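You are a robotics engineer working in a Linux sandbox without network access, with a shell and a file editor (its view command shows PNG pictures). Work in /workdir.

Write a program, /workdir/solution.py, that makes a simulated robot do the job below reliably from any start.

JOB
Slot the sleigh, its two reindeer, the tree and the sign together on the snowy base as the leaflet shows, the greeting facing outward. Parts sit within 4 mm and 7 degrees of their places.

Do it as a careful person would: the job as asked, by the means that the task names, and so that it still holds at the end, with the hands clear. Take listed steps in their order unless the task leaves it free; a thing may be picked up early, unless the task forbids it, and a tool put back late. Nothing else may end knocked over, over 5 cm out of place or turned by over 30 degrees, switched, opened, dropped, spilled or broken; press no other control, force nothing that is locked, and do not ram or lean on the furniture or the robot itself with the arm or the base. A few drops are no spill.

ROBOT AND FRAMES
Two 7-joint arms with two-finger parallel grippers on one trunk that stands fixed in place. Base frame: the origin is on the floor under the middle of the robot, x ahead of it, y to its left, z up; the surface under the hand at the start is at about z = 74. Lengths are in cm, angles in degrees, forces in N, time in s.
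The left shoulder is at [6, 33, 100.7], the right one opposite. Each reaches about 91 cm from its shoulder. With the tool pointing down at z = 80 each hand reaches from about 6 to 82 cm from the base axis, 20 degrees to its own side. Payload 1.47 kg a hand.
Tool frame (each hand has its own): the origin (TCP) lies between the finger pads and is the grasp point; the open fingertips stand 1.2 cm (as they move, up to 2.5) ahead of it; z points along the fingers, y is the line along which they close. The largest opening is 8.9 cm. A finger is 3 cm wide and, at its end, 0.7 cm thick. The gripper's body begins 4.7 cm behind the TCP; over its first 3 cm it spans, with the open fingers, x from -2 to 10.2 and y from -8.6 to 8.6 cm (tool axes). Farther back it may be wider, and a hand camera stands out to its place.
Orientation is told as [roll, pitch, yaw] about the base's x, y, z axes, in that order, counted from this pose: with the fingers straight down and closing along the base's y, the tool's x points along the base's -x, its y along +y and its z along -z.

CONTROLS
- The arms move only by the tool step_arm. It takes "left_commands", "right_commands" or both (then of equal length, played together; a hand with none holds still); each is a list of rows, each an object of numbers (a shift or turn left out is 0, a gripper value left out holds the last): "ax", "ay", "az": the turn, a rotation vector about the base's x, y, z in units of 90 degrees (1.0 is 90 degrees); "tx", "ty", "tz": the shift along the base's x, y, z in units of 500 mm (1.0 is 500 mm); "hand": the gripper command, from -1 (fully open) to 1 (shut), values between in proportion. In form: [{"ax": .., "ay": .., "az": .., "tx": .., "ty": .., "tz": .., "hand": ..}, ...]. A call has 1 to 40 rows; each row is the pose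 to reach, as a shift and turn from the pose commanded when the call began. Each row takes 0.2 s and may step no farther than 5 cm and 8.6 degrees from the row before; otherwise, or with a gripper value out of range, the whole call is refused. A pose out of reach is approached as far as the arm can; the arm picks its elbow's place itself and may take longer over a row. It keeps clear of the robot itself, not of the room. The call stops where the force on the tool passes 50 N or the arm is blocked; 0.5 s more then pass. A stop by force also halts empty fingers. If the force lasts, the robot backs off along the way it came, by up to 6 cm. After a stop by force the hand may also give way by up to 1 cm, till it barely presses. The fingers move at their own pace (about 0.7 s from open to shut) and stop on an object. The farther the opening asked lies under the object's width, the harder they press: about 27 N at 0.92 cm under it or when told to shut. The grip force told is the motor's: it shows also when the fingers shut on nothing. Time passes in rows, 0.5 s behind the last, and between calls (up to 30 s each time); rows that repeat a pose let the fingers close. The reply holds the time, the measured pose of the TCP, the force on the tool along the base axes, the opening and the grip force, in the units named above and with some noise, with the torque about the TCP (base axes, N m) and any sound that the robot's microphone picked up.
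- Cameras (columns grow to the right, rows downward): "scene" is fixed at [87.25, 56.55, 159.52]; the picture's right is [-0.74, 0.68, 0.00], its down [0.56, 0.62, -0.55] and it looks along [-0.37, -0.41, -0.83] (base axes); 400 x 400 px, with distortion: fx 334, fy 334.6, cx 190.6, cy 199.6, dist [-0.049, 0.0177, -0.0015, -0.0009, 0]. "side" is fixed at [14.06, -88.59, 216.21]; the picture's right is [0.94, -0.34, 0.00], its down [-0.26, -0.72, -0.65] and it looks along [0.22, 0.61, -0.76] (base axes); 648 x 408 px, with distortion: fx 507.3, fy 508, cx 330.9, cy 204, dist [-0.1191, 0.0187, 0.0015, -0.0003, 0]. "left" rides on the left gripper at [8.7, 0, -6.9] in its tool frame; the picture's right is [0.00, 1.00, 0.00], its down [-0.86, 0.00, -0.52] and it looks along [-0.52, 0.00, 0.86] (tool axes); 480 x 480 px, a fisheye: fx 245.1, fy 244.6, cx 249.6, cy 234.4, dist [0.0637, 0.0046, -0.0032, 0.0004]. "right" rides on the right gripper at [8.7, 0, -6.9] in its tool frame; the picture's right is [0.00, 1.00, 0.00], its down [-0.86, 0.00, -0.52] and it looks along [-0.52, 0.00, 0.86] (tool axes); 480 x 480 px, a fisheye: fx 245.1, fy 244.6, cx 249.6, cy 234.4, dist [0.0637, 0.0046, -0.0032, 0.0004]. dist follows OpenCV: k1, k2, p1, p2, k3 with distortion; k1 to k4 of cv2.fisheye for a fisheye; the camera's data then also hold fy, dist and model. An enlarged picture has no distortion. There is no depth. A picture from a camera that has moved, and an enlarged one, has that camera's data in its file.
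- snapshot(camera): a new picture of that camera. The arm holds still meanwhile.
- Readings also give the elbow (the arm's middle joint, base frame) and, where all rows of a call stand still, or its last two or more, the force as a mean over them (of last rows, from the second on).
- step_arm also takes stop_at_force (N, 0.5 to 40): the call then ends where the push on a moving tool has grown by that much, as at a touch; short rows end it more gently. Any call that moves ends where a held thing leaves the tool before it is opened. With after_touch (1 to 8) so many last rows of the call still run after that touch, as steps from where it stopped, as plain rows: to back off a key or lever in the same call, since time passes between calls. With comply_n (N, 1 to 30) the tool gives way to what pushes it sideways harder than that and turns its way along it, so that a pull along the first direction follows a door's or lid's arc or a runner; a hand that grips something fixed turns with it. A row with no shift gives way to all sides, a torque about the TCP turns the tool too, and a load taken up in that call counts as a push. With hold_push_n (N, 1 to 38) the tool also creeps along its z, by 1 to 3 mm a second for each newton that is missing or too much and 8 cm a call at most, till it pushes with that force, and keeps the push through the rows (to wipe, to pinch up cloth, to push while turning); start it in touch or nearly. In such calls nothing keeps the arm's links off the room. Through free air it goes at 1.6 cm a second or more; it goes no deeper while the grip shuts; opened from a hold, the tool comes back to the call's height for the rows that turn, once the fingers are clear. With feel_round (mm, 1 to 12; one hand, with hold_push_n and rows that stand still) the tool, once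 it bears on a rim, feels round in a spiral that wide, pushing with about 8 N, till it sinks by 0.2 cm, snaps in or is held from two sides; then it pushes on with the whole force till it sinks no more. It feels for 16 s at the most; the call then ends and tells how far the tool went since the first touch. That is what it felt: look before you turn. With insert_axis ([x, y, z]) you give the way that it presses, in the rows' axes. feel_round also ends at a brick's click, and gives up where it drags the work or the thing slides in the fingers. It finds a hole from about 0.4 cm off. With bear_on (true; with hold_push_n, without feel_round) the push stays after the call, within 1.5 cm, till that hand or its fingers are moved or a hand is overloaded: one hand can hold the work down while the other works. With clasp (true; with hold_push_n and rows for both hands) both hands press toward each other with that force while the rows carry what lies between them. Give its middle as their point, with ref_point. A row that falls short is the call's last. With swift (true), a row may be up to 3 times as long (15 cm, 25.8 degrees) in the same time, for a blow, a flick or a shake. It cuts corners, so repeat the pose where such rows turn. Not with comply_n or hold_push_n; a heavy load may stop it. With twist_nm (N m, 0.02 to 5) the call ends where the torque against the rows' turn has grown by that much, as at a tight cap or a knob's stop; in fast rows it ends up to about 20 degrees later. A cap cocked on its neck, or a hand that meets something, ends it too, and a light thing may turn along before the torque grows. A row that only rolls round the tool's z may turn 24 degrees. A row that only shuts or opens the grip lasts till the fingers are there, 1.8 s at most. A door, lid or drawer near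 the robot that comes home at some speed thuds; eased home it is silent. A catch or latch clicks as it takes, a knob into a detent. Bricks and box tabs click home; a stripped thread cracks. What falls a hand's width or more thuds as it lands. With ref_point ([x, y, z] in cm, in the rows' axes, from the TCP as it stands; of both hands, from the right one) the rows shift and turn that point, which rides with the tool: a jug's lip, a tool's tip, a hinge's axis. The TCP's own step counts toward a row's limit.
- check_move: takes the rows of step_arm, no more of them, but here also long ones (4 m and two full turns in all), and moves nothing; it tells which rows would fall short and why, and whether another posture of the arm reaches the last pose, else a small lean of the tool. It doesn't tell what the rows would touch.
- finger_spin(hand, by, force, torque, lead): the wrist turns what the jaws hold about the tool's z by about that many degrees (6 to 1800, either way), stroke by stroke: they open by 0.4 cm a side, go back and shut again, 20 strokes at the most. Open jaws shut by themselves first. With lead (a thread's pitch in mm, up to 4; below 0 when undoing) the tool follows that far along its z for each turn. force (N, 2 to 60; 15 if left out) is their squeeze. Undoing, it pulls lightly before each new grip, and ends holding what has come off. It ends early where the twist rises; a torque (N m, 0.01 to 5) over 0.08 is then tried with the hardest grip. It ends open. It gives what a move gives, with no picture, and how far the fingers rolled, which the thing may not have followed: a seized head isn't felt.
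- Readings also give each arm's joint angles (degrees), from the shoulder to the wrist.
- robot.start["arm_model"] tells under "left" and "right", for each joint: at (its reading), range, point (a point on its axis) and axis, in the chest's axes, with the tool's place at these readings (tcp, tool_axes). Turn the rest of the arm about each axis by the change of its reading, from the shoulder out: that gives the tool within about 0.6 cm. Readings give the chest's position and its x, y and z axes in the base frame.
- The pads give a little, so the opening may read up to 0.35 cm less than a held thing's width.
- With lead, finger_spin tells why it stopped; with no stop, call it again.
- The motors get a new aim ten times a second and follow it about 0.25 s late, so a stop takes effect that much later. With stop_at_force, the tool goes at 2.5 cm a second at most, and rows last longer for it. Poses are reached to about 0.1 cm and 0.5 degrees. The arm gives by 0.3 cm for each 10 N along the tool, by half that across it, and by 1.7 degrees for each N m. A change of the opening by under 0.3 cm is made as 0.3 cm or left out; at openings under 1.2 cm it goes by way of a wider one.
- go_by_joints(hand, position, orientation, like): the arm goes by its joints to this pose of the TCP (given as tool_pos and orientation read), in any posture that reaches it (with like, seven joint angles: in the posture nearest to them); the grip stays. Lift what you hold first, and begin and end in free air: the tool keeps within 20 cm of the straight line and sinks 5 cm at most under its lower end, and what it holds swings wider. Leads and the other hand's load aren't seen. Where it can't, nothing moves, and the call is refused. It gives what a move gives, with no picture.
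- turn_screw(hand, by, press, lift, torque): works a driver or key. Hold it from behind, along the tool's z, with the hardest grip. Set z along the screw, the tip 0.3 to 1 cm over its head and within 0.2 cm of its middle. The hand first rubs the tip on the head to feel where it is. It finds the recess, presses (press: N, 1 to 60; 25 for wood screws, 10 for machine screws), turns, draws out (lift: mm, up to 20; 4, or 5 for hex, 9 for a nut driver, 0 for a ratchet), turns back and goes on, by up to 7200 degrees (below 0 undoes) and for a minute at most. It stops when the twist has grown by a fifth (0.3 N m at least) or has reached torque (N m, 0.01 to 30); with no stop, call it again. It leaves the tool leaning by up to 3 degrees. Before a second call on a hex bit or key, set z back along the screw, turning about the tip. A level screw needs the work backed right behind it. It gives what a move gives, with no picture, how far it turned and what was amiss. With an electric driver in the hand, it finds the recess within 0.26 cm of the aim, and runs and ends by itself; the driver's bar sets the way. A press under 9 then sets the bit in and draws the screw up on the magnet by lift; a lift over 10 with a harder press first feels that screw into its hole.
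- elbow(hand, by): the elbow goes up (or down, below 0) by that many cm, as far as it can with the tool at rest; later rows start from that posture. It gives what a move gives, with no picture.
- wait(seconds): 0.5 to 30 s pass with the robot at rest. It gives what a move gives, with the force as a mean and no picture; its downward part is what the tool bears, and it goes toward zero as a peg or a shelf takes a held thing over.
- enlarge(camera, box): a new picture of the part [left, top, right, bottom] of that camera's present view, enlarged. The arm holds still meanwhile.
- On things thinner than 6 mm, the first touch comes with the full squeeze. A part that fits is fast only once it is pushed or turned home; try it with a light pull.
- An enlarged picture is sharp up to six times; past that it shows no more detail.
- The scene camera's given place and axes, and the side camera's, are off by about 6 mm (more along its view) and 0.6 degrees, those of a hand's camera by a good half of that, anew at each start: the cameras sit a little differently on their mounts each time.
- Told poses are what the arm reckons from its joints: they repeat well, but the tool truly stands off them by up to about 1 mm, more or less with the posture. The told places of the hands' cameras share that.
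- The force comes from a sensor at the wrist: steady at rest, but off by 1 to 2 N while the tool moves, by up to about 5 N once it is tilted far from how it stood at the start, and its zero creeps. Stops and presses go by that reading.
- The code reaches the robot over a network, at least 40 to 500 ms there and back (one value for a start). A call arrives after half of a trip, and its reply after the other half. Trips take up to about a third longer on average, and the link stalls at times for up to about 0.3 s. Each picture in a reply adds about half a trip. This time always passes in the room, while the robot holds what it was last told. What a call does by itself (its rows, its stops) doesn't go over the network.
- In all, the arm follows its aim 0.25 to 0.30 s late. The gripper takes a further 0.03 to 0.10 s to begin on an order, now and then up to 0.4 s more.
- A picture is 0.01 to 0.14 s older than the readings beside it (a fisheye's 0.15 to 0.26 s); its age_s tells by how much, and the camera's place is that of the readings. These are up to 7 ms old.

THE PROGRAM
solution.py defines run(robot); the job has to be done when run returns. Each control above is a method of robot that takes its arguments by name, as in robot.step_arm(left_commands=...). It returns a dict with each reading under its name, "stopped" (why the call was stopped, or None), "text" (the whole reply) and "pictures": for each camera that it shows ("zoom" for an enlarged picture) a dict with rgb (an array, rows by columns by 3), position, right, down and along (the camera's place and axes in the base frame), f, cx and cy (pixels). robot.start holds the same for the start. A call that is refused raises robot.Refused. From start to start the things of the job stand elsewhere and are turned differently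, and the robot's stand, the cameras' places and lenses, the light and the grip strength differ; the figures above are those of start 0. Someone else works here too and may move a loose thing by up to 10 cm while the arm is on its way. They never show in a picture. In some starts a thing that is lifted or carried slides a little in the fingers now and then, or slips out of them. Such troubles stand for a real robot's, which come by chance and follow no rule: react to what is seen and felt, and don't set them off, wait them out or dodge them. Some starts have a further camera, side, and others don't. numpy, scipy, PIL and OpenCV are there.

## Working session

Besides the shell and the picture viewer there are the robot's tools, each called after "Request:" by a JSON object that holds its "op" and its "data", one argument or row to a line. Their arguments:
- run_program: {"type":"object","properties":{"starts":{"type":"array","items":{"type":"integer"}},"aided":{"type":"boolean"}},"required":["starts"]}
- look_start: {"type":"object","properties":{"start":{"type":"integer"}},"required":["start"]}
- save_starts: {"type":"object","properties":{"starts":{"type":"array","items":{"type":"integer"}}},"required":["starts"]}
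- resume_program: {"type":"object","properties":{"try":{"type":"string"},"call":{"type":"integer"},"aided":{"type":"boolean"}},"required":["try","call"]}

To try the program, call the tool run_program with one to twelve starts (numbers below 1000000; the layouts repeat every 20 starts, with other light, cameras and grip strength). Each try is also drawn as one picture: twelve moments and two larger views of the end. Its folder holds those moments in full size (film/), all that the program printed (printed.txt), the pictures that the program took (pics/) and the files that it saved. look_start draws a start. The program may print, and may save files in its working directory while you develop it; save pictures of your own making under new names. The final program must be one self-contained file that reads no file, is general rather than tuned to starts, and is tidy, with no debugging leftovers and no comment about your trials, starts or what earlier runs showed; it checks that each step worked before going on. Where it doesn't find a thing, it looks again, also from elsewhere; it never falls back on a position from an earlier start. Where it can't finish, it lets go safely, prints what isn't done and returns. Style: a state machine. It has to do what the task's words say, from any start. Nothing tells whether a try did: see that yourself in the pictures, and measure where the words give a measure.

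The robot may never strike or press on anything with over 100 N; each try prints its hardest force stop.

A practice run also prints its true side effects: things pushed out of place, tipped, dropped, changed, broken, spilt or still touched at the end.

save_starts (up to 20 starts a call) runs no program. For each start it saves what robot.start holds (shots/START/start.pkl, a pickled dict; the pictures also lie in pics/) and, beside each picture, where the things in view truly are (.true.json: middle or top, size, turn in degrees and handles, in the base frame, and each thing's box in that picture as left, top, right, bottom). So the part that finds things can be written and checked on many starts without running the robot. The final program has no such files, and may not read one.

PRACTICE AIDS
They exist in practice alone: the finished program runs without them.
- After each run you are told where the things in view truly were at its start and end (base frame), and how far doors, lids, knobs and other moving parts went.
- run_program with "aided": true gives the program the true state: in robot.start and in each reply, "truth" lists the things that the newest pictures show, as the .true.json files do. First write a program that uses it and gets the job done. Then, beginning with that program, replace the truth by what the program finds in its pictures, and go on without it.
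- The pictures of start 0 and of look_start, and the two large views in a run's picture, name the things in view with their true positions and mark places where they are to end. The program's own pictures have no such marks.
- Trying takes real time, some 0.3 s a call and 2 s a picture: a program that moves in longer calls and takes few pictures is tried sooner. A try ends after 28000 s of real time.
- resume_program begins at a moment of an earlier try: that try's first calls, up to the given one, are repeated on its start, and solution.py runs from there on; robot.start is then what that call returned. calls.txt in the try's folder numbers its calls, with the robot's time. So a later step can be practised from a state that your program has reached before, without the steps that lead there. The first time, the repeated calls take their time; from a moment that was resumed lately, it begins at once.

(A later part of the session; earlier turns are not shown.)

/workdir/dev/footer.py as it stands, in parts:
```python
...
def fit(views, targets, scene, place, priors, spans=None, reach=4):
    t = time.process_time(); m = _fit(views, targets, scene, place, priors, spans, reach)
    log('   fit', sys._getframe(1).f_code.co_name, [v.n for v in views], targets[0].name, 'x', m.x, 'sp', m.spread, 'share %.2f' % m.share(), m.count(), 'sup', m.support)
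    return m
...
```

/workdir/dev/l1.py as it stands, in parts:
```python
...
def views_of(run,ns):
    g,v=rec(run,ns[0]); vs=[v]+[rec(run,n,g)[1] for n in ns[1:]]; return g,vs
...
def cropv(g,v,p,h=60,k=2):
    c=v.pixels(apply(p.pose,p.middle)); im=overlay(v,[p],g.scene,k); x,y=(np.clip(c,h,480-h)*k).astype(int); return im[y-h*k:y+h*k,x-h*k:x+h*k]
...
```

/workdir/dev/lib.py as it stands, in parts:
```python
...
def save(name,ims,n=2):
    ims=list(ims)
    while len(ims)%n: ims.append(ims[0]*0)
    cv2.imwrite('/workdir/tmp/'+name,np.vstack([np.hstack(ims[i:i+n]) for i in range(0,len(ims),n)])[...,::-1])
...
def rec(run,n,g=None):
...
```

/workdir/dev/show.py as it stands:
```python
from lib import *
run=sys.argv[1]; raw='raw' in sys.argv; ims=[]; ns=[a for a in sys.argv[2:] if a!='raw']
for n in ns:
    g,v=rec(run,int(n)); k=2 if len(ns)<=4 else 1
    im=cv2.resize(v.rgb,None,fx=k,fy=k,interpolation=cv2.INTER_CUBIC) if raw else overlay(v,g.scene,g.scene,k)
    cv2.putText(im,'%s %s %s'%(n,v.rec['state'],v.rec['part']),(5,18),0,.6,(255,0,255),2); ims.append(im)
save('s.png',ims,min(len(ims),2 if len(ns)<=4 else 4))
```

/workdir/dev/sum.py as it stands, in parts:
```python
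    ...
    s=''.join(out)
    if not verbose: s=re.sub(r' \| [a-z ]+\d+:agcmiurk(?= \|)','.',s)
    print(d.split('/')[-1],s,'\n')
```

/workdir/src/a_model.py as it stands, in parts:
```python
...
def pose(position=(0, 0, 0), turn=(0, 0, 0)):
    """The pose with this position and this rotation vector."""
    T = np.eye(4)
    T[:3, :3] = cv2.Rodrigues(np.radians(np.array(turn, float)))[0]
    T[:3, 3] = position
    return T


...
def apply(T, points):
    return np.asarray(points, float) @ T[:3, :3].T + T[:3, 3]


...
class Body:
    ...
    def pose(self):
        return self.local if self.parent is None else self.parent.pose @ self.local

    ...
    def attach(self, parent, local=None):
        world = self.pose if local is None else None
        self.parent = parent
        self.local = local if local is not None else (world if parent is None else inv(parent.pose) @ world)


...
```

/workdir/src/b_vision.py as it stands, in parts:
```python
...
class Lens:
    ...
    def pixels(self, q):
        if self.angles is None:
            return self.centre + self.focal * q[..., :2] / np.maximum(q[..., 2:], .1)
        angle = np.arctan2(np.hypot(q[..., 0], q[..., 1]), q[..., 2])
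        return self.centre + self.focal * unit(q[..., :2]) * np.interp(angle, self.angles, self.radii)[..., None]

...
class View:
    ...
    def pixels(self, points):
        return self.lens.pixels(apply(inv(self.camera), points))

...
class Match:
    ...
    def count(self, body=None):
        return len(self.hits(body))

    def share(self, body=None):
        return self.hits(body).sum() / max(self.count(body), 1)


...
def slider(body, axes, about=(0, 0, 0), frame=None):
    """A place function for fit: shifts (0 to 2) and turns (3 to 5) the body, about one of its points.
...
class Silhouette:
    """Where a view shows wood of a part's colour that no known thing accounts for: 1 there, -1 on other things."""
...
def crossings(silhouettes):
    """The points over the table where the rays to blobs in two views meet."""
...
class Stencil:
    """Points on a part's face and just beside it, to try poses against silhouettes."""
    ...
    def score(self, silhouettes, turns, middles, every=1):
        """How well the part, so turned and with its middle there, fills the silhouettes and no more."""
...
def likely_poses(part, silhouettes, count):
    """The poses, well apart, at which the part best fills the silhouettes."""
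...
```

Request:
{"op": "run_program", "data": {
  "starts": [41,49,52,53],
  "aided": true
}}

```text
start 41: the program ran to its end; ended at 1536 s after 612 calls; force stops 0; side effects: none; picture: runs/024_start41/film.png
truly, at the start (base frame, cm): snowy base middle [51.8, -11.7, 74.8], turned 22.0 degrees; sleigh wall middle [56.8, 23.1, 80.5], turned -73.0 degrees; seat bearer middle [38.5, 22.8, 76.5], turned -73.0 degrees; sleigh wall middle [61.0, 24.4, 80.5], turned -73.0 degrees; seat bearer middle [41.4, 13.2, 76.5], turned -73.0 degrees; sleigh backrest middle [46.9, 25.4, 78.1], turned -73.0 degrees; sleigh dashboard middle [49.8, 15.8, 77.3], turned -73.0 degrees; sleigh seat middle [55.5, -40.9, 76.3], turned -89.0 degrees; short tree half middle [51.1, 26.7, 79.6], turned -73.0 degrees; tall tree half middle [54.1, 17.2, 80.3], turned -73.0 degrees; tree star middle [46.2, 12.8, 77.2], turned -73.0 degrees; greeting sign middle [43.0, 23.1, 76.8], turned -73.0 degrees; reindeer body middle [71.4, -37.0, 77.9], turned -89.0 degrees; reindeer leg piece middle [62.5, -33.8, 78.2], turned -89.0 degrees; reindeer leg piece middle [62.6, -40.8, 78.2], turned -89.0 degrees; antler piece middle [67.0, -37.7, 77.6], turned -89.0 degrees
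truly, at the end (base frame, cm): snowy base middle [50.8, -12.7, 74.8], turned 23.0 degrees; sleigh wall middle [48.0, -11.1, 79.9], turned 23.0 degrees; seat bearer middle [46.8, -14.4, 78.9], turned -67.0 degrees; sleigh wall middle [50.0, -15.7, 79.9], turned 23.0 degrees; seat bearer middle [50.5, -12.8, 78.9], turned -67.0 degrees; sleigh backrest middle [44.0, -15.5, 82.1], turned -67.0 degrees; sleigh dashboard middle [53.0, -11.7, 80.6], turned -67.0 degrees; sleigh seat middle [48.7, -13.6, 79.8], turned 23.0 degrees; short tree half middle [36.3, -17.3, 79.0], turned -157.0 degrees; tall tree half middle [36.3, -17.3, 80.6], turned 113.0 degrees; tree star middle [36.3, -17.3, 85.3], turned -157.0 degrees; greeting sign middle [51.0, -18.8, 76.2], turned 23.0 degrees; reindeer body middle [64.2, -10.3, 81.1], turned 23.0 degrees; reindeer leg piece middle [61.8, -11.3, 77.6], turned -67.0 degrees; reindeer leg piece middle [64.8, -10.0, 77.6], turned -67.0 degrees; antler piece middle [66.4, -9.4, 84.3], turned -67.0 degrees
Trouble: the wall slipped out
Trouble: the body slipped out
Trouble: the short tree slipped out
Trouble: the tall tree slipped out
All parts are in place.

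start 49: the program ran to its end; ended at 2731 s after 1055 calls; force stops 0; side effects: none; picture: runs/024_start49/film.png
truly, at the start (base frame, cm): snowy base middle [59.3, 12.9, 74.8], turned 19.0 degrees; sleigh wall middle [65.2, 48.4, 80.5], turned -58.0 degrees; seat bearer middle [47.5, 43.6, 76.5], turned -58.0 degrees; sleigh wall middle [69.0, 50.7, 80.5], turned -58.0 degrees; seat bearer middle [52.8, 35.1, 76.5], turned -58.0 degrees; sleigh backrest middle [55.0, 48.2, 78.1], turned -58.0 degrees; sleigh dashboard middle [60.3, 39.7, 77.3], turned -58.0 degrees; sleigh seat middle [59.7, -19.5, 76.3], turned -93.0 degrees; short tree half middle [58.7, 50.5, 79.6], turned -58.0 degrees; tall tree half middle [64.0, 42.0, 80.3], turned -58.0 degrees; tree star middle [57.5, 35.8, 77.2], turned -58.0 degrees; greeting sign middle [51.8, 45.0, 76.8], turned -58.0 degrees; reindeer body middle [75.8, -16.7, 77.9], turned -93.0 degrees; reindeer leg piece middle [67.2, -12.8, 78.2], turned -93.0 degrees; reindeer leg piece middle [66.8, -19.8, 78.2], turned -93.0 degrees; antler piece middle [71.4, -17.1, 77.6], turned -93.0 degrees
truly, at the end (base frame, cm): snowy base middle [46.6, 1.0, 74.8], turned 4.0 degrees; sleigh wall middle [44.4, 3.4, 79.9], turned 4.0 degrees; seat bearer middle [42.2, 0.7, 78.9], turned -86.0 degrees; sleigh wall middle [44.8, -1.6, 79.9], turned 4.0 degrees; seat bearer middle [46.2, 1.0, 78.9], turned -86.0 degrees; sleigh backrest middle [39.2, 0.5, 82.1], turned 94.0 degrees; sleigh dashboard middle [49.0, 1.2, 80.6], turned -86.0 degrees; sleigh seat middle [44.2, 0.9, 79.8], turned 4.0 degrees; short tree half middle [31.3, 1.3, 79.0], turned -176.0 degrees; tall tree half middle [31.3,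 1.3, 80.6], turned -86.0 degrees; tree star middle [31.3, 1.3, 85.3], turned -176.0 degrees; greeting sign middle [44.8, -4.8, 76.2], turned 4.0 degrees; reindeer body middle [60.0, -1.0, 81.1], turned 4.0 degrees; reindeer leg piece middle [57.4, -1.2, 77.6], turned -86.0 degrees; reindeer leg piece middle [60.6, -1.0, 77.6], turned -86.0 degrees; antler piece middle [62.4, -0.9, 84.3], turned -86.0 degrees
Trouble: the wall slipped out
Trouble: the bearer slipped out
Trouble: the seat slipped out
Trouble: the backrest slipped out
Trouble: the leg slipped out
Trouble: the leg slipped out
Trouble: the body slipped out
Trouble: the antlers slipped out
Trouble: the short tree slipped out
Trouble: the star slipped out
Trouble: the sign slipped out
All parts are in place.

start 52: the program ran to its end; ended at 3073 s after 1207 calls; force stops 0; side effects: none; picture: runs/024_start52/film.png
truly, at the start (base frame, cm): snowy base middle [61.0, 14.2, 74.8], turned 96.0 degrees; sleigh wall middle [66.0, 48.5, 80.5], turned -80.0 degrees; seat bearer middle [47.8, 50.5, 76.5], turned -80.0 degrees; sleigh wall middle [70.3, 49.3, 80.5], turned -80.0 degrees; seat bearer middle [49.5, 40.6, 76.5], turned -80.0 degrees; sleigh backrest middle [56.4, 52.1, 78.1], turned -80.0 degrees; sleigh dashboard middle [58.2, 42.2, 77.3], turned -80.0 degrees; sleigh seat middle [56.3, -18.5, 76.3], turned -93.0 degrees; short tree half middle [60.8, 52.8, 79.6], turned -80.0 degrees; tall tree half middle [62.5, 43.0, 80.3], turned -80.0 degrees; tree star middle [54.2, 39.7, 77.2], turned -80.0 degrees; greeting sign middle [52.3, 50.3, 76.8], turned -80.0 degrees; reindeer body middle [72.4, -15.6, 77.9], turned -93.0 degrees; reindeer leg piece middle [63.7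, -11.9, 78.2], turned -93.0 degrees; reindeer leg piece middle [63.4, -18.9, 78.2], turned -93.0 degrees; antler piece middle [67.9, -16.1, 77.6], turned -93.0 degrees
truly, at the end (base frame, cm): snowy base middle [41.1, 11.3, 74.8], turned 109.0 degrees; sleigh wall middle [39.4, 8.5, 79.9], turned 109.0 degrees; seat bearer middle [42.6, 7.1, 78.9], turned -161.0 degrees; sleigh wall middle [44.1, 10.2, 79.9], turned 109.0 degrees; seat bearer middle [41.2, 10.9, 78.9], turned -161.0 degrees; sleigh backrest middle [43.6, 4.3, 82.1], turned -161.0 degrees; sleigh dashboard middle [40.3, 13.5, 80.6], turned -161.0 degrees; sleigh seat middle [41.9, 9.0, 79.8], turned -71.0 degrees; short tree half middle [44.8, -3.5, 79.0], turned -71.0 degrees; tall tree half middle [44.8, -3.5, 80.6], turned -161.0 degrees; tree star middle [44.8, -3.5, 85.3], turned -71.0 degrees; greeting sign middle [47.2, 11.1, 76.2], turned -71.0 degrees; reindeer body middle [39.5, 24.8, 81.0], turned 110.0 degrees; reindeer leg piece middle [40.4, 22.4, 77.6], turned 19.0 degrees; reindeer leg piece middle [39.3, 25.4, 77.6], turned 19.0 degrees; antler piece middle [32.2, -33.9, 74.1], turned 89.0 degrees
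Trouble: the wall slipped out
Trouble: the wall slipped out
Trouble: the seat slipped out
Trouble: the dashboard slipped out
Trouble: the body slipped out
Trouble: the body slipped out
Trouble: the antlers slipped out
Trouble: the antlers slipped out
Trouble: the antlers slipped out
Trouble: the short tree slipped out
Trouble: the tall tree slipped out
Trouble: the star slipped out
Trouble: the star slipped out
Trouble: the star slipped out
Trouble: the star slipped out
Not done: antlers, antlers

start 53: the program ran to its end; ended at 2102 s after 871 calls; force stops 0; side effects: none; picture: runs/024_start53/film.png
truly, at the start (base frame, cm): snowy base middle [59.1, 16.1, 74.8], turned -180.0 degrees; sleigh wall middle [70.2, 38.3, 80.5], turned -122.0 degrees; seat bearer middle [58.1, 52.2, 76.5], turned -122.0 degrees; sleigh wall middle [73.9, 36.0, 80.5], turned -122.0 degrees; seat bearer middle [52.8, 43.7, 76.5], turned -122.0 degrees; sleigh backrest middle [65.6, 47.4, 78.1], turned -122.0 degrees; sleigh dashboard middle [60.2, 39.0, 77.3], turned -122.0 degrees; sleigh seat middle [50.0, -14.0, 76.3], turned -56.0 degrees; short tree half middle [69.3, 45.1, 79.6], turned -122.0 degrees; tall tree half middle [63.9, 36.6, 80.3], turned -122.0 degrees; tree star middle [55.5, 39.9, 77.2], turned -122.0 degrees; greeting sign middle [61.3, 49.0, 76.8], turned -122.0 degrees; reindeer body middle [61.2, -2.2, 77.9], turned -56.0 degrees; reindeer leg piece middle [52.0, -4.3, 78.2], turned -56.0 degrees; reindeer leg piece middle [55.9, -10.1, 78.2], turned -56.0 degrees; antler piece middle [57.9, -5.2, 77.6], turned -56.0 degrees
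truly, at the end (base frame, cm): snowy base middle [47.7, 15.5, 74.8], turned 180.0 degrees; sleigh wall middle [49.7, 13.0, 79.9], turned 180.0 degrees; seat bearer middle [52.1, 15.5, 78.9], turned -90.0 degrees; sleigh wall middle [49.7, 18.0, 79.9], turned 180.0 degrees; seat bearer middle [48.1, 15.5, 78.9], turned -90.0 degrees; sleigh backrest middle [55.1, 15.5, 82.1], turned -90.0 degrees; sleigh dashboard middle [45.3, 15.5, 80.6], turned -90.0 degrees; sleigh seat middle [50.1, 15.5, 79.8], turned -1.0 degrees; short tree half middle [62.9, 14.1, 79.0], turned 0.0 degrees; tall tree half middle [62.9, 14.1, 80.6], turned -90.0 degrees; tree star middle [62.9, 14.1, 85.3], turned 180.0 degrees; greeting sign middle [49.9, 21.2, 76.2], turned 0.0 degrees; reindeer body middle [34.5, 18.6, 81.0], turned 179.0 degrees; reindeer leg piece middle [37.0, 18.6, 77.6], turned -90.0 degrees; reindeer leg piece middle [33.8, 18.6, 77.6], turned -90.0 degrees; antler piece middle [31.8, 15.3, 75.8], turned 93.0 degrees
Trouble: the wall slipped out
Trouble: the backrest slipped out
Trouble: the body slipped out
Trouble: the body slipped out
Trouble: the antlers slipped out
Trouble: the antlers slipped out
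Trouble: the short tree slipped out
Trouble: the sign slipped out
Not done: antlers
```

```bash
cd /workdir; export PYTHONDONTWRITEBYTECODE=1; grep -H FLIP runs/024*/log.txt; python dev/sum.py 024 | sed -e 's/([^)]*s[01]\.[0-9]*)//g' -e 's/<TROUBLE the [a-z ]* slipped out>/DROP/g' -e 's/agcmiurk/OK/g' -e 's/agc meet  hand_over cmiurk/RELAY/g' | fold -w 230
```

```text
runs/024_start41/log.txt:  15.5 FLIP True
runs/024_start49/log.txt:  15.0 FLIP False
runs/024_start52/log.txt:  11.9 FLIP True
runs/024_start53/log.txt:  14.8 FLIP True
024_start41  | : stretch  survey  calibrate  calibrate  | wall0:agcDROP seek {[50.76 -1.53 75.32] slope 8 on None}{left w 5.10 relay tilt 8} tow  seek {[50.7 -1.5 75.33] slope 8 on None}{left w 5.10 relay tilt 8}agc meet  hand_ove
r cmiuFiurk....... | leg8:agcmiuFiurk.. | body11:OK | body12:agcDROP seek {[ 75.88 -52.9 79.38] slope 87 on None}{right w 0.30 relay tilt 10}RELAY.. | short15:agcDROP seek {[ 37.92 -15.3 79.82] slope 89 on base}{right w 0.30 direc
t tilt 16}OK | tall 16:agcDROP seek {[ 34.67 -15.72 75.71] slope 0 on base} tow  seek {[ 33.26 -12.69 75.8 ] slope 0 on base}{left w 2.40 relay tilt 0}agc meet  put_down  seek {[36.41 0.49 74.15] slope 0 on None}{right w 6.33 rela
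y tilt 0}agc meet  hand_over cmiuFiuFiurk. | sign18:agccmiurk | : inspect  restore  finish  

024_start49  | : stretch  survey  calibrate  calibrate  | wall0:agcDROP seek {[62.96 35.48 76.5 ] slope 18 on None}{left w 6.69 relay tilt 18}agc meet  hand_over  back_away  meet  hand_over  back_away  put_down  seek {[ 41.91 -15.
59 74.15] slope 0 on None}{right w 5.10 relay tilt 0}agc meet  hand_over ccmiurk | wall1: draw_base  | wall0: lift cmiuFiurk. | beare2:agcDROP seek {[45.85 24.55 74.15] slope 0 on None}{right w 6.60 relay tilt 0} tow  seek {[45.97
 22.09 74.15] slope 0 on None}{right w 6.60 relay tilt 0}RELAY | beare3:OK | seat4:agcDROP seek {[ 43.19 -11.7 74.15] slope 0 on None}{left w 5.60 direct tilt 0}OK | backr5:agcDROP seek {[40.92 29.31 74.15] slope 0 on None}{left w
 6.60 relay tilt 0} tow  seek {[41.09 26.71 74.15] slope 0 on None}{left w 6.60 relay tilt 0}RELAY | dashb6:OK[dashb -0.06 0.12 -0.06 3.1 -0.7 -0.9 s0.84].. | leg9:agcDROP seek {[59.16 -6.55 75.12] slope 20 on None}{right w 3.04 r
elay tilt 20} tow  seek {[59.83 -6.41 75.16] slope 20 on None}{right w 3.04 relay tilt 20}RELAY | leg10:agcDROP seek {[ 71.11 -22.46 76.71] slope 89 on right rack}{right w 0.30 relay tilt 9}RELAY | body11: draw_rack OK | body12: d
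raw_rack agcDROP seek {[74.78 -4.22 74.15] slope 0 on None}{left w 2.43 relay tilt 19} tow  seek {[72.07 -4.25 74.15] slope 0 on None}{right w 2.43 relay tilt 0}RELAY. | antle14: draw_rack agcDROP seek {[63.71 5.3 84.31] slope 85 
on base}{left w 0.30 direct tilt 4}agiurk | short15:agcDROP seek {[47.06 29.56 78.21] slope 89 on None}{left w 0.30 direct tilt 0}OK | tall 16:agcmiuFiurk | star17:agcDROP seek {[32.74 7.99 75. ] slope 31 on None} tow  seek {[33.1
1 8.8 74.15] slope 0 on None}{right w 3.80 relay tilt 0}agc meet  put_down  seek {[39.28 19.34 74.15] slope 0 on None}{left w 3.83 relay tilt 0}RELAY | sign18:agcDROP seek {[51.31 45.8 76.69] slope 89 on left rack}{left w 0.30 dir
ect tilt 0}agcmiuFiurk | : inspect  restore  restore  finish  

024_start52  | : stretch  survey  calibrate  calibrate  | wall0:agcDROP seek {[67.84 41.68 78.48] slope 36 on left rack} tow  seek {[68.05 41.71 78.41] slope 34 on left rack} tow  seek {[68.2 41.75 78.36] slope 32 on left rack}{le
ft w 7.00 relay tilt 32}RELAY | wall1: draw_base  | wall0:urk | wall1: draw_base  | wall0:urk | wall1:agcDROP seek {[66. 49.28 76.21] slope 0 on left rack}{left w 5.10 relay tilt 19}RELAY.. | seat4:agcDROP seek {[51.49 -8.13 75.59
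] slope 1 on None}{right w 5.60 direct tilt 1} tow  seek {[50.41 -8.83 74.93] slope 13 on None}{right w 4.60 relay tilt 32}agc meet  hand_over cmiuiuFiuiuiuFiuiu{side 0.48}FiuF lift c meet  put_down  seek {[57.03 24.9 74.15] slope
 0 on None}{left w 5.60 direct tilt 0}OK. | dashb6:agcDROP seek {[51.88 25.82 74.15] slope 0 on None}{left w 6.60 relay tilt 0}RELAY | leg7:OK... | body11:agcDROP seek {[66.95 -5.09 74.74] slope 9 on None}{right w 2.43 relay tilt 
16} tow  seek {[66.96 -5.04 74.15] slope 0 on None}{right w 7.11 relay tilt 0}RELAY | body12: draw_rack agcDROP seek {[66.32 -9.24 76.29] slope 0 on right rack}{right w 2.43 relay tilt 0}RELAY | antle13:a seek {[ 66.81 -14.58 77.3
2] slope 89 on right rack}{left w 0.30 direct tilt 28}agcDROP seek {[54.38 1.56 74.15] slope 0 on None}{left w 5.41 relay tilt 0}agc meet  hand_over DROP seek  give_up  recover  | antle14: draw_rack agcDROP seek  give_up  recover 
 | short15:agcDROP seek {[61.25 50.18 79.1 ] slope 89 on left rack}{left w 0.30 direct tilt 19}OK | tall 16:agcDROP seek {[61.2 23.64 74.15] slope 0 on None}{left w 6.33 relay tilt 0}agc meet  hand_over cmiuFiurk | star17:agcDROP 
seek {[55.76 16.55 74.15] slope 0 on None}{left w 3.83 relay tilt 0}agc meet DROP seek {[48.24 15.87 74.89] slope 28 on None}{left w 3.81 relay tilt 28} tow  seek {[50.35 14.9 74.15] slope 0 on None}{right w 3.81 relay tilt 0}agc 
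meet  hand_over DROP seek {[41.8 50.71 74.15] slope 0 on None}{left w 3.83 relay tilt 0}agc meet DROP seek {[44.17 48.04 74.15] slope 0 on None}{left w 3.81 relay tilt 0}agc meet  put_down  seek {[58.28 25.57 74.15] slope 0 on Non
e}{left w 3.83 relay tilt 0}RELAY | sign18:OK | : inspect [seat -0.04 0.10 0.02 -3.2 1.3 0.5 s0.97] restore  restore  finish  

024_start53  | : stretch  survey  calibrate  calibrate  | wall0:agcmiuFiurk | wall1: draw_base  | wall0:uiurk | wall1:agcDROP seek {[73.91 35.64 80.42] slope 88 on left rack}{left w 0.30 direct tilt 1}OK. | beare3:OK. | backr5:agc
DROP seek {[61.07 15.7 84.99] slope 82 on base}{left w 0.30 direct tilt 36}agcmiuFiurk | dashb6:OK | leg7:OK... | body11:agcDROP seek {[51.2 1.64 75.14] slope 25 on None}{right w 3.16 relay tilt 25} tow  seek {[43.69 -5.7 75.16] s
lope 22 on None}{right w 3.16 relay tilt 22}agc meet  put_down  seek {[41.37 4.45 74.15] slope 0 on None}{left w 7.11 relay tilt 0}RELAY | body12:agcDROP seek {[50.96 4.05 74.15] slope 0 on None}{left w 2.43 relay tilt 0} tow  see
k {[48.45 3.16 74.15] slope 0 on None}{left w 2.43 relay tilt 0}RELAY | antle13:agcDROP seek {[37.22 15.36 75.8 ] slope 0 on base} tow  postpone  | antle14:agcDROP seek {[40.34 6.54 74.15] slope 0 on None}{left w 5.10 relay tilt 0
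} tow  seek {[39.41 1.36 74.15] slope 0 on None}{right w 5.10 relay tilt 0}RELAY | short15:agcDROP seek {[66.88 28.03 75.75] slope 22 on None} tow  seek {[66.78 27.99 75.64] slope 20 on None}{left w 3.49 relay tilt 20} draw_base  
| dashb6:urk | short15: seek {[66.8 27.96 75.74] slope 22 on None}{left w 6.41 relay tilt 22}RELAY | tall 16:agcmiuFiurk. | sign18:agcDROP seek {[56.6 38.78 75.96] slope 18 on left rack}{left w 7.08 relay tilt 18} tow  seek {[54.8
7 36.2 75.82] slope 24 on None}{left w 2.90 relay tilt 17}agc meet  put_down  seek {[41.15 34.67 74.15] slope 0 on None}{left w 2.90 relay tilt 0}RELAY | antle13: seek [antle -0.04 -0.02 -0.04 -6.0 0.6 1.0 s0.26][antle -0.14 -0.24
 0.43 -2.4 -4.3 1.1 s0.33]{[31.83 15.3 75.78] slope 0 on base} | antle14: seek {[30.05 12.42 84.14] slope 82 on base}{right w 0.30 direct tilt 7}agiurk | antle13: seek {[31.85 15.29 75.75] slope 0 on base} tow  postpone  seek {[31
.84 15.3 75.75] slope 0 on base} tow  postpone  give_up  recover  | : inspect  restore  finish  
```

```bash
cd /workdir; export PYTHONDONTWRITEBYTECODE=1; L=runs/024_start52/log.txt; n=$(grep -n "HAND_OVER ('antlers', 13)" $L | head -1 | cut -d: -f1); sed -n "$((n-6)),$((n+24))p" $L | sed -e "s/j \[[^]]*\]//" | cut -c1-210; echo; sed -n "$((n+24)),$((n+260))p" $L | grep "fit locate\|TRUE\|SEEK\|GIVE\|thud" | awk '/fit locate/{k=$4; s=$0; sub(/.*share /,"",s); if(k!=last){printf "\n%s %s",$4,$5}; printf " %s",substr(s,1,4); last=k; next} {printf "\n%s",substr($0,1,150)}'
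```

```text
1724.6    fit fit_load [225] antlers x [ 0.18 -0.   -0.08  0.23  0.6   0.85] sp [0.08 0.02 0.08 0.74 0.82 0.5 ] share 0.97 294 sup [0.97 0.97 0.97 0.94 0.98 0.95]
1724.6    fit fit_load [225] antlers x [ 0.01  0.   -0.01  0.06 -0.    0.  ] sp [0.08 0.02 0.08 0.73 0.8  0.49] share 0.97 294 sup [0.97 0.97 0.97 0.94 0.98 0.95]
1729.3    left 18  [41.43 31.15 93.47] tilt 64  r-85 w 5.41 F [-0.5 -0.7 -0.2]  
1735.5    right 27  [ 39.59  -6.95 104.2 ] tilt 14  r-41 w 2.05 F [ 0.9 -0.5  0.9]  
1740.2    right 20  [ 43.49  22.97 106.33] tilt 25  r-126 w 2.05 F [ 0.7 -0.3  1.1]  
1740.2    TRUE antlers [ 11.8 -27.6   7.2] [54.3, 1.5, 87.8] 53.0 180 [87.6, 87.9] model 90.4 94.7
1740.2 HAND_OVER ('antlers', 13) #703
1740.2    fit fit_load [226, 227] antlers x [-0.09  0.    0.13 -0.2  -0.25 -0.46] sp [0.02 0.02 0.01 0.38 0.28 0.52] share 0.84 390 sup [0.79 0.84 0.93 0.91 0.98 0.8 ]
1740.2    fit fit_load [226, 227] antlers x [ 0.   -0.    0.   -0.05  0.03  0.09] sp [0.02 0.02 0.01 0.38 0.28 0.52] share 0.84 388 sup [0.79 0.83 0.93 0.91 0.98 0.8 ]
1742.9    right 7  [ 43.42  25.48 100.74] tilt 24  r-126 w 2.05 F [ 0.6 -0.5  1.1]  
1742.9    fit fit_load [226, 227, 228] antlers x [ 0.   -0.01  0.01 -0.14 -0.05 -0.08] sp [0.02 0.02 0.01 0.31 0.21 0.52] share 0.86 489 sup [0.79 0.83 0.93 0.87 0.99 0.8 ]
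1742.9    fit fit_load [226, 227, 228] antlers x [-0.   -0.    0.   -0.03  0.02  0.01] sp [0.02 0.02 0.01 0.31 0.21 0.51] share 0.86 491 sup [0.79 0.83 0.93 0.88 0.99 0.8 ]
1747.5    right 17 {'stop_at_force': 4} [43.4  28.42 94.43] tilt 24  r-125 w 2.05 F [ 0.8 -0.3  1.2]  
1748.9    right 1  [43.47 28.29 94.26] tilt 24  r-126 w 0.29 F [ 0.9 -1.1  1.3]  ['stopped in row 1 (left hand): the held thing left the tool; the comman']
1748.9 TROUBLE the antlers slipped out
1748.9 CHOOSE ('antlers', 13) #709
1748.9 SEEK ('antlers', 13) #709
1754.9    right 26  [ 38.09 -16.39  98.05] tilt 10  r-9 w 0.29 F [ 1.  -0.1  0.8]  
1759.8    right 21  [ 34.03 -50.04 101.  ] tilt 0  r58 w 0.29 F [0.8 0.2 0.6]  
1765.9    left 27  [41.76 30.31 93.28] tilt 0  r108 w 8.9 F [-0.5 -0.6 -0.1]  
1769.9    left 15  [42.58 29.97 93.32] tilt 0  r34 w 8.9 F [-0.6 -0.8 -0.2]  
1773.7    left 14  [42.53 29.04 93.28] tilt 0  r-34 w 8.9 F [-0.8 -0.6 -0.2]  
1777.7    left 15  [41.54 28.83 93.24] tilt 0  r-109 w 8.9 F [-0.6 -0.7 -0.3]  
1777.7    fit refit [229, 230, 231, 232] base x [-0.05  0.01  0.06  0.11] sp [0.   0.   0.01 0.02] share 0.94 2953 sup [0.85 0.95 0.87 0.92]
1777.7    fit knocked_off [229, 230, 231, 232] base x [-0.  0.] sp [0. 0.] share 0.94 2967 sup [0.84 0.96]
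1777.7    fit locate [229, 230, 231, 232] antlers x [-0.19  0.    0.37 -0.02 -0.13  0.14] sp [0.15 0.23 0.08 5.57 3.65 5.4 ] share 0.26 27 sup [0.2  0.22 0.21 0.18 0.17 0.19]
1777.7    fit locate [229, 230, 231, 232] antlers x [-0.01  0.15 -0.09  0.35 -0.09 -1.26] sp [0.03 0.1  0.05 4.56 1.11 4.17] share 0.06 361 sup [0.06 0.06 0.04 0.03 0.04 0.05]
1777.7    fit locate [229, 230, 231, 232] antlers x [-0.25 -0.12 -0.05  2.94  0.51 -0.25] sp [0.04 0.12 0.04 3.76 1.03 3.01] share 0.14 348 sup [0.16 0.16 0.11 0.17 0.18 0.24]
1777.7    fit locate [229, 230, 231, 232] antlers x [-0.02  0.07 -0.03 -0.52 -4.28 -3.37] sp [0.06 0.11 0.05 2.98 0.88 2.17] share 0.15 242 sup [0.12 0.19 0.15 0.14 0.11 0.14]
1777.7    fit locate [229, 230, 231, 232] antlers x [ 0.01  0.16 -0.13  1.67 -0.6   1.5 ] sp [0.04 0.14 0.06 4.95 1.59 5.43] share 0.09 174 sup [0.1  0.1  0.09 0.05 0.08 0.08]
1777.7    fit locate [229, 230, 231, 232] antlers x [-0.06  0.19 -0.12  5.86 -1.7  -4.51] sp [0.1  0.22 0.24 4.23 2.73 4.04] share 0.06 447 sup [0.04 0.12 0.07 0.2  0.04 0.05]


[229, 230, 0.06 0.00 0.17
[233, 234, 0.27 0.28 0.23 0.27 0.28 0.38 0.00 0.13
[237, 238, 0.00 0.26
[241, 242, 0.04 0.11 0.04 0.12 0.05 0.04 0.00 0.07
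[245, 246, 0.12 0.14 0.10 0.13 0.06 0.20 0.00 0.18
1894.6    right 15  [ 64.38 -19.85  93.16] tilt 0 j [ -2  28  18  87  -9  67 115] r109 w 8.9 F [0.8 0.1 0.3]  ['heard: thud, thud']
[249, 250, 0.23 0.24 0.28 0.25 0.24 0.31 0.38 0.00
[253, 254, 0.47 0.00 0.27 0.29 0.44 0.00 0.14 0.09
1935.2 GIVE_UP ('antlers', 13) #775
1969.6    TRUE antlers [ 22.1 -40.2  -3.4] [32.2, -33.9, 74.1] 89.0 0 [74.0, 74.3] model 75.3 79.8
1984.4    right 1  [ 73.28 -13.61  90.97] tilt 0 j [  8  56  21  44 -17  81 114] r108 w 1.28 F [0.8 0.4 0.3]  ['heard: thud']
1985.5 SEEK ('antlers', 14) #797
[260, 261, 0.37 0.35 0.28 0.32 0.34 0.34 0.50 0.00
[264, 265, 0.07 0.09 0.07 0.29 0.14 0.37 0.40 0.00
[268, 269, 0.03 0.08 0.06 0.04 0.07 0.14 0.46 0.00
[272, 273, 0.30 0.34 0.31 0.27 0.30 0.30 0.59 0.00
[276, 277, 0.10 0.39 0.13 0.12 0.43 0.05 0.45 0.00
[280, 281, 0.24 0.19 0.27 0.41 0.21 0.21 0.42 0.00
[284, 285, 0.09 0.04 0.00 0.20 0.56 0.37 0.00 0.08
2155.5 GIVE_UP ('antlers', 14) #861
```

```bash
cd /workdir; for r in 009 010 011 012 014 015 016 017 018 019 020 021; do for d in runs/${r}_*; do [ -f $d/log.txt ] && { c=$(grep -o "TROUBLE the [a-z ]* slipped\|TROUBLE.*held thing" $d/log.txt | sed -e 's/TROUBLE the //; s/ slipped//; s/TROUBLE.*held thing/held/' | tr '\n' ','); echo -n "$(basename $d | sed s/_start/:/)[$c] "; }; done; done | fold -w 220
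```

```text
009:0[] 009:1[] 010:0[held,] 010:1[] 010:10[bearer,] 010:5[] 011:0[] 011:14[] 011:6[] 012:10[short tree,] 012:20[backrest,] 012:22[] 012:23[] 012:24[] 012:26[] 012:27[] 012:28[] 012:29[] 012:31[] 012:32[bearer,leg,] 012:
34[antlers,] 014:27[] 015:26[] 016:0[] 016:27[] 017:10[bearer,] 017:20[] 017:32[leg,leg,body,] 017:34[leg,leg,leg,leg,leg,leg,leg,leg,leg,tall tree,tall tree,tall tree,sign,] 018:1[wall,wall,bearer,backrest,dashboard,leg
,leg,held,leg,body,held,] 018:23[wall,leg,leg,] 018:5[seat,backrest,leg,antlers,] 018:6[seat,leg,body,body,] 019:3[] 019:8[] 020:34[leg,] 020:35[bearer,held,leg,] 020:36[] 020:37[] 021:38[] 021:39[tall tree,] 
```

```bash
cd /workdir/dev; export PYTHONDONTWRITEBYTECODE=1; python show.py 024_start52 raw 260 261 262 263 276 277 278 279; python - <<'E'
from lib import *
for n in range(260,288):
    g,v=rec('024_start52',n); t=[(t['centre'],t['tilt']) for t in v.rec['truth'] or [] if 'antler' in t['name']]
    if t: print(n,t)
E
```

```text
260 [([32.2, -33.9, 74.1], 0)]
261 [([32.2, -33.9, 74.1], 0)]
262 [([32.2, -33.9, 74.1], 0)]
263 [([32.2, -33.9, 74.1], 0)]
264 [([32.2, -33.9, 74.1], 0)]
265 [([32.2, -33.9, 74.1], 0)]
266 [([32.2, -33.9, 74.1], 0)]
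267 [([32.2, -33.9, 74.1], 0)]
268 [([32.2, -33.9, 74.1], 0)]
269 [([32.2, -33.9, 74.1], 0)]
270 [([32.2, -33.9, 74.1], 0)]
271 [([32.2, -33.9, 74.1], 0)]
272 [([32.2, -33.9, 74.1], 0)]
273 [([32.2, -33.9, 74.1], 0)]
274 [([32.2, -33.9, 74.1], 0)]
275 [([32.2, -33.9, 74.1], 0)]
276 [([32.2, -33.9, 74.1], 0)]
277 [([32.2, -33.9, 74.1], 0)]
278 [([32.2, -33.9, 74.1], 0)]
279 [([32.2, -33.9, 74.1], 0)]
280 [([32.2, -33.9, 74.1], 0)]
281 [([32.2, -33.9, 74.1], 0)]
282 [([32.2, -33.9, 74.1], 0)]
283 [([32.2, -33.9, 74.1], 0)]
284 [([32.2, -33.9, 74.1], 0)]
285 [([32.2, -33.9, 74.1], 0)]
286 [([32.2, -33.9, 74.1], 0)]
287 [([32.2, -33.9, 74.1], 0)]
```

View /workdir/tmp/s.png

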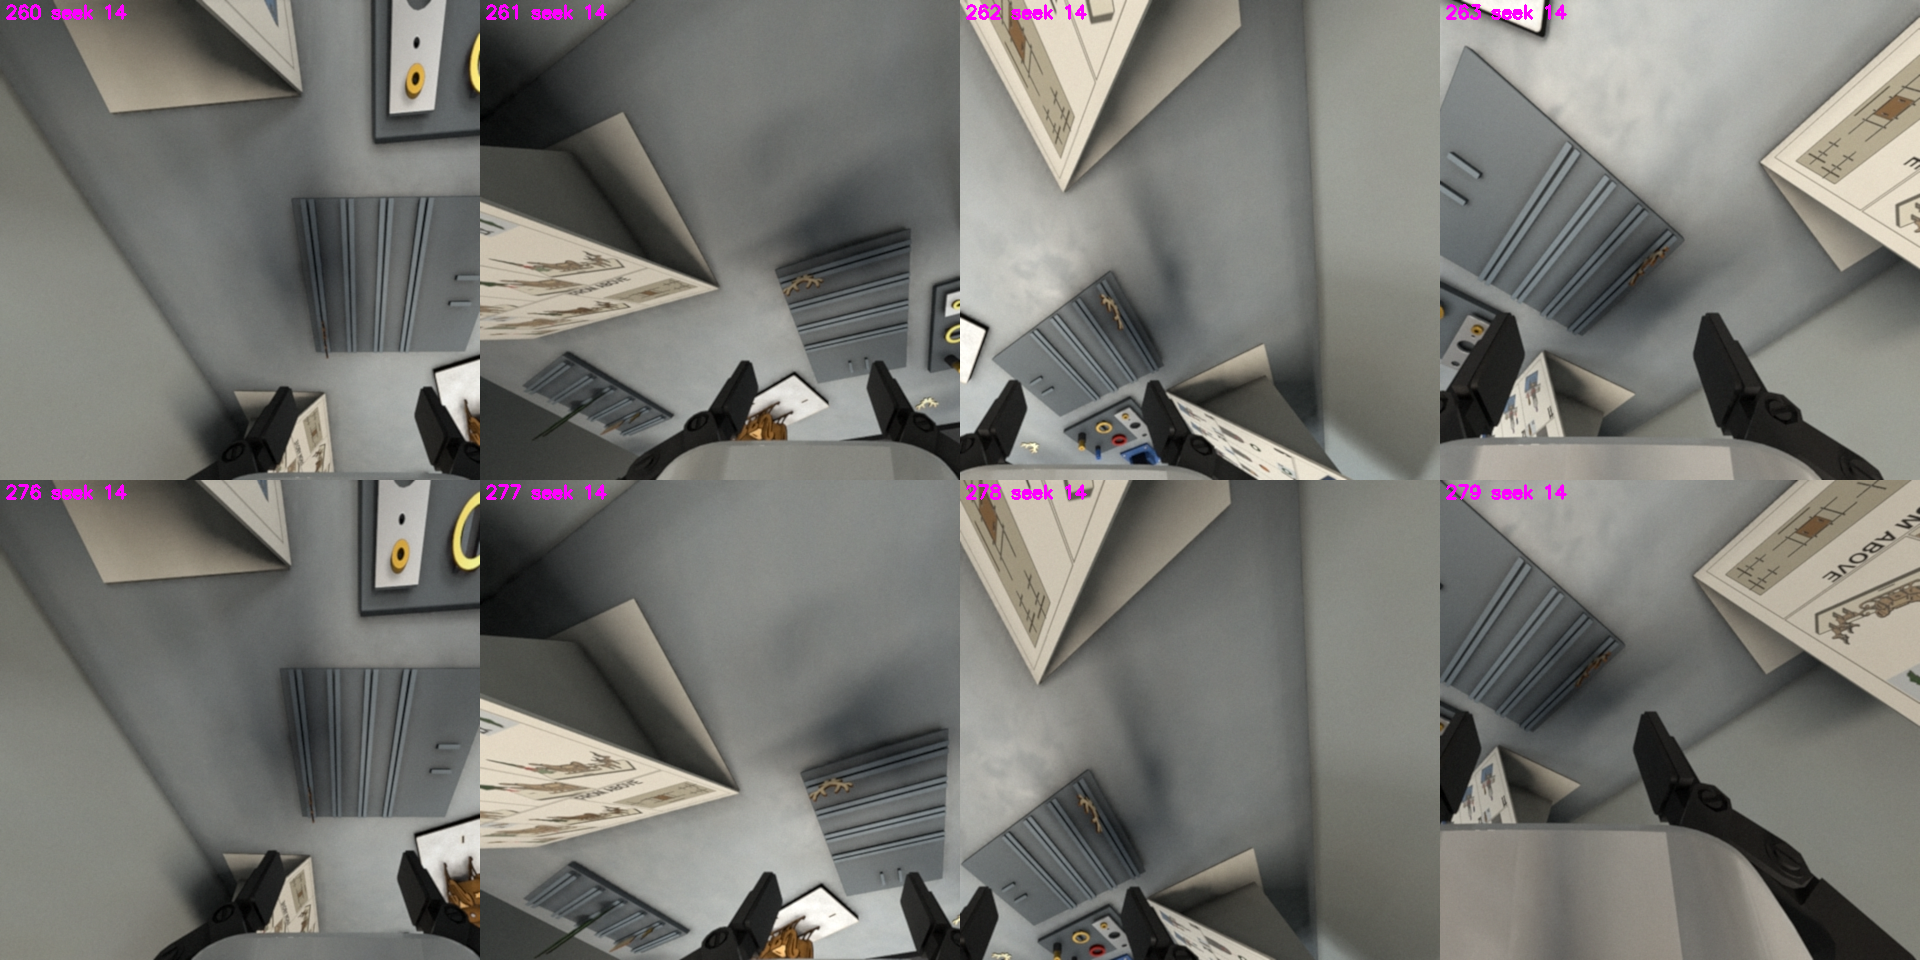

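```bash
cd /workdir/dev; export PYTHONDONTWRITEBYTECODE=1; cat > s1.py <<'E'
from l1 import *
run,n=sys.argv[1],int(sys.argv[2]); g,vs=views_of(run,range(n,n+4)); p=g.parts[vs[0].rec['part']]; print(p.name,g.far,[r.pose[:3,3] for r in g.slabs])
sil=[Silhouette(v,p,g.scene) for v in vs]; print([len(s.rays) for s in sil],crossings(sil)[:12])
st=Stencil(p); starts=[(T,None) for _,T in likely_poses(p,sil,6)]+[(p.rack.pose@p.home,(2,0,1,0,10,0))]; res=[]
for T,spans in starts:
    p.attach(None,T); m=fit(vs,[p],g.scene,slider(p,range(6),p.middle),(.4,.3,.4,6,6,6),spans,5)
    f=st.score(sil,p.pose[None,:3,:3],apply(p.pose,st.middle)[None])[0]; print(p.centre,'share %.2f n %d filled %.2f'%(m.share(),m.count(),f),m.x); res.append((m.share()+f/4,p.pose))
p.attach(None,max(res,key=lambda r:r[0])[1] if len(sys.argv)<4 else res[-1][1]); ims=[]; ev=[]
for v,s in zip(vs,sil):
    ims.append(cropv(g,v,p,50,4)); c=v.pixels(p.centre); x,y=np.clip(c,50,430).astype(int)
    ev.append(cv2.resize(np.dstack([(s.evidence[y-50:y+50,x-50:x+50]*127+128).astype(np.uint8)]*3),(400,400)))
save('s.png',ims+ev,4)
E
python s1.py 024_start52 260 home
```

```text
antlers 69.88864065195337 [array([41.103, 11.211, 75.539]), array([59.546, 47.499, 75.29 ]), array([ 62.076, -19.111,  75.297])]
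[8, 8, 8, 8] [[ 61.806 -35.843  76.7  ]
 [ 57.686 -34.85   78.627]
 [ 72.86  -13.72   77.356]
 [ 61.881 -35.831  76.903]
 [ 56.449 -36.16   76.745]
 [ 72.989 -10.402  87.101]
 [ 72.893 -13.86   77.063]
 [ 61.793 -35.973  76.685]
 [ 56.794 -36.832  75.87 ]
 [ 75.299  -1.165  83.201]
 [ 75.555  -1.799  84.251]
 [ 77.362   0.366  75.869]]
[ 56.013 -36.533  76.945] share 0.37 n 407 filled 0.70 [ 0.002 -0.03  -0.234  8.368 -2.566  0.597]
[ 55.592 -36.798  76.571] share 0.35 n 524 filled 0.63 [ 0.137 -0.358 -0.105  3.126  6.577  0.831]
[ 55.178 -37.041  76.451] share 0.28 n 505 filled 0.74 [ 0.013 -0.21   0.05   0.17  -0.112 -0.601]
[ 54.842 -37.427  76.212] share 0.32 n 458 filled 0.36 [-0.031  0.004  0.247 -8.825 -0.72   1.955]
[ 56.223 -36.182  77.251] share 0.34 n 377 filled 0.71 [-0.005  0.135 -0.314  4.402 -4.99   1.718]
[ 54.732 -37.355  75.88 ] share 0.34 n 482 filled 0.40 [  0.087   0.028   0.177 -13.172   0.758   1.468]
[ 73.179 -13.878  77.105] share 0.50 n 819 filled -0.20 [ 0.276 -0.142 -0.435 12.059  0.198 -0.25 ]
```

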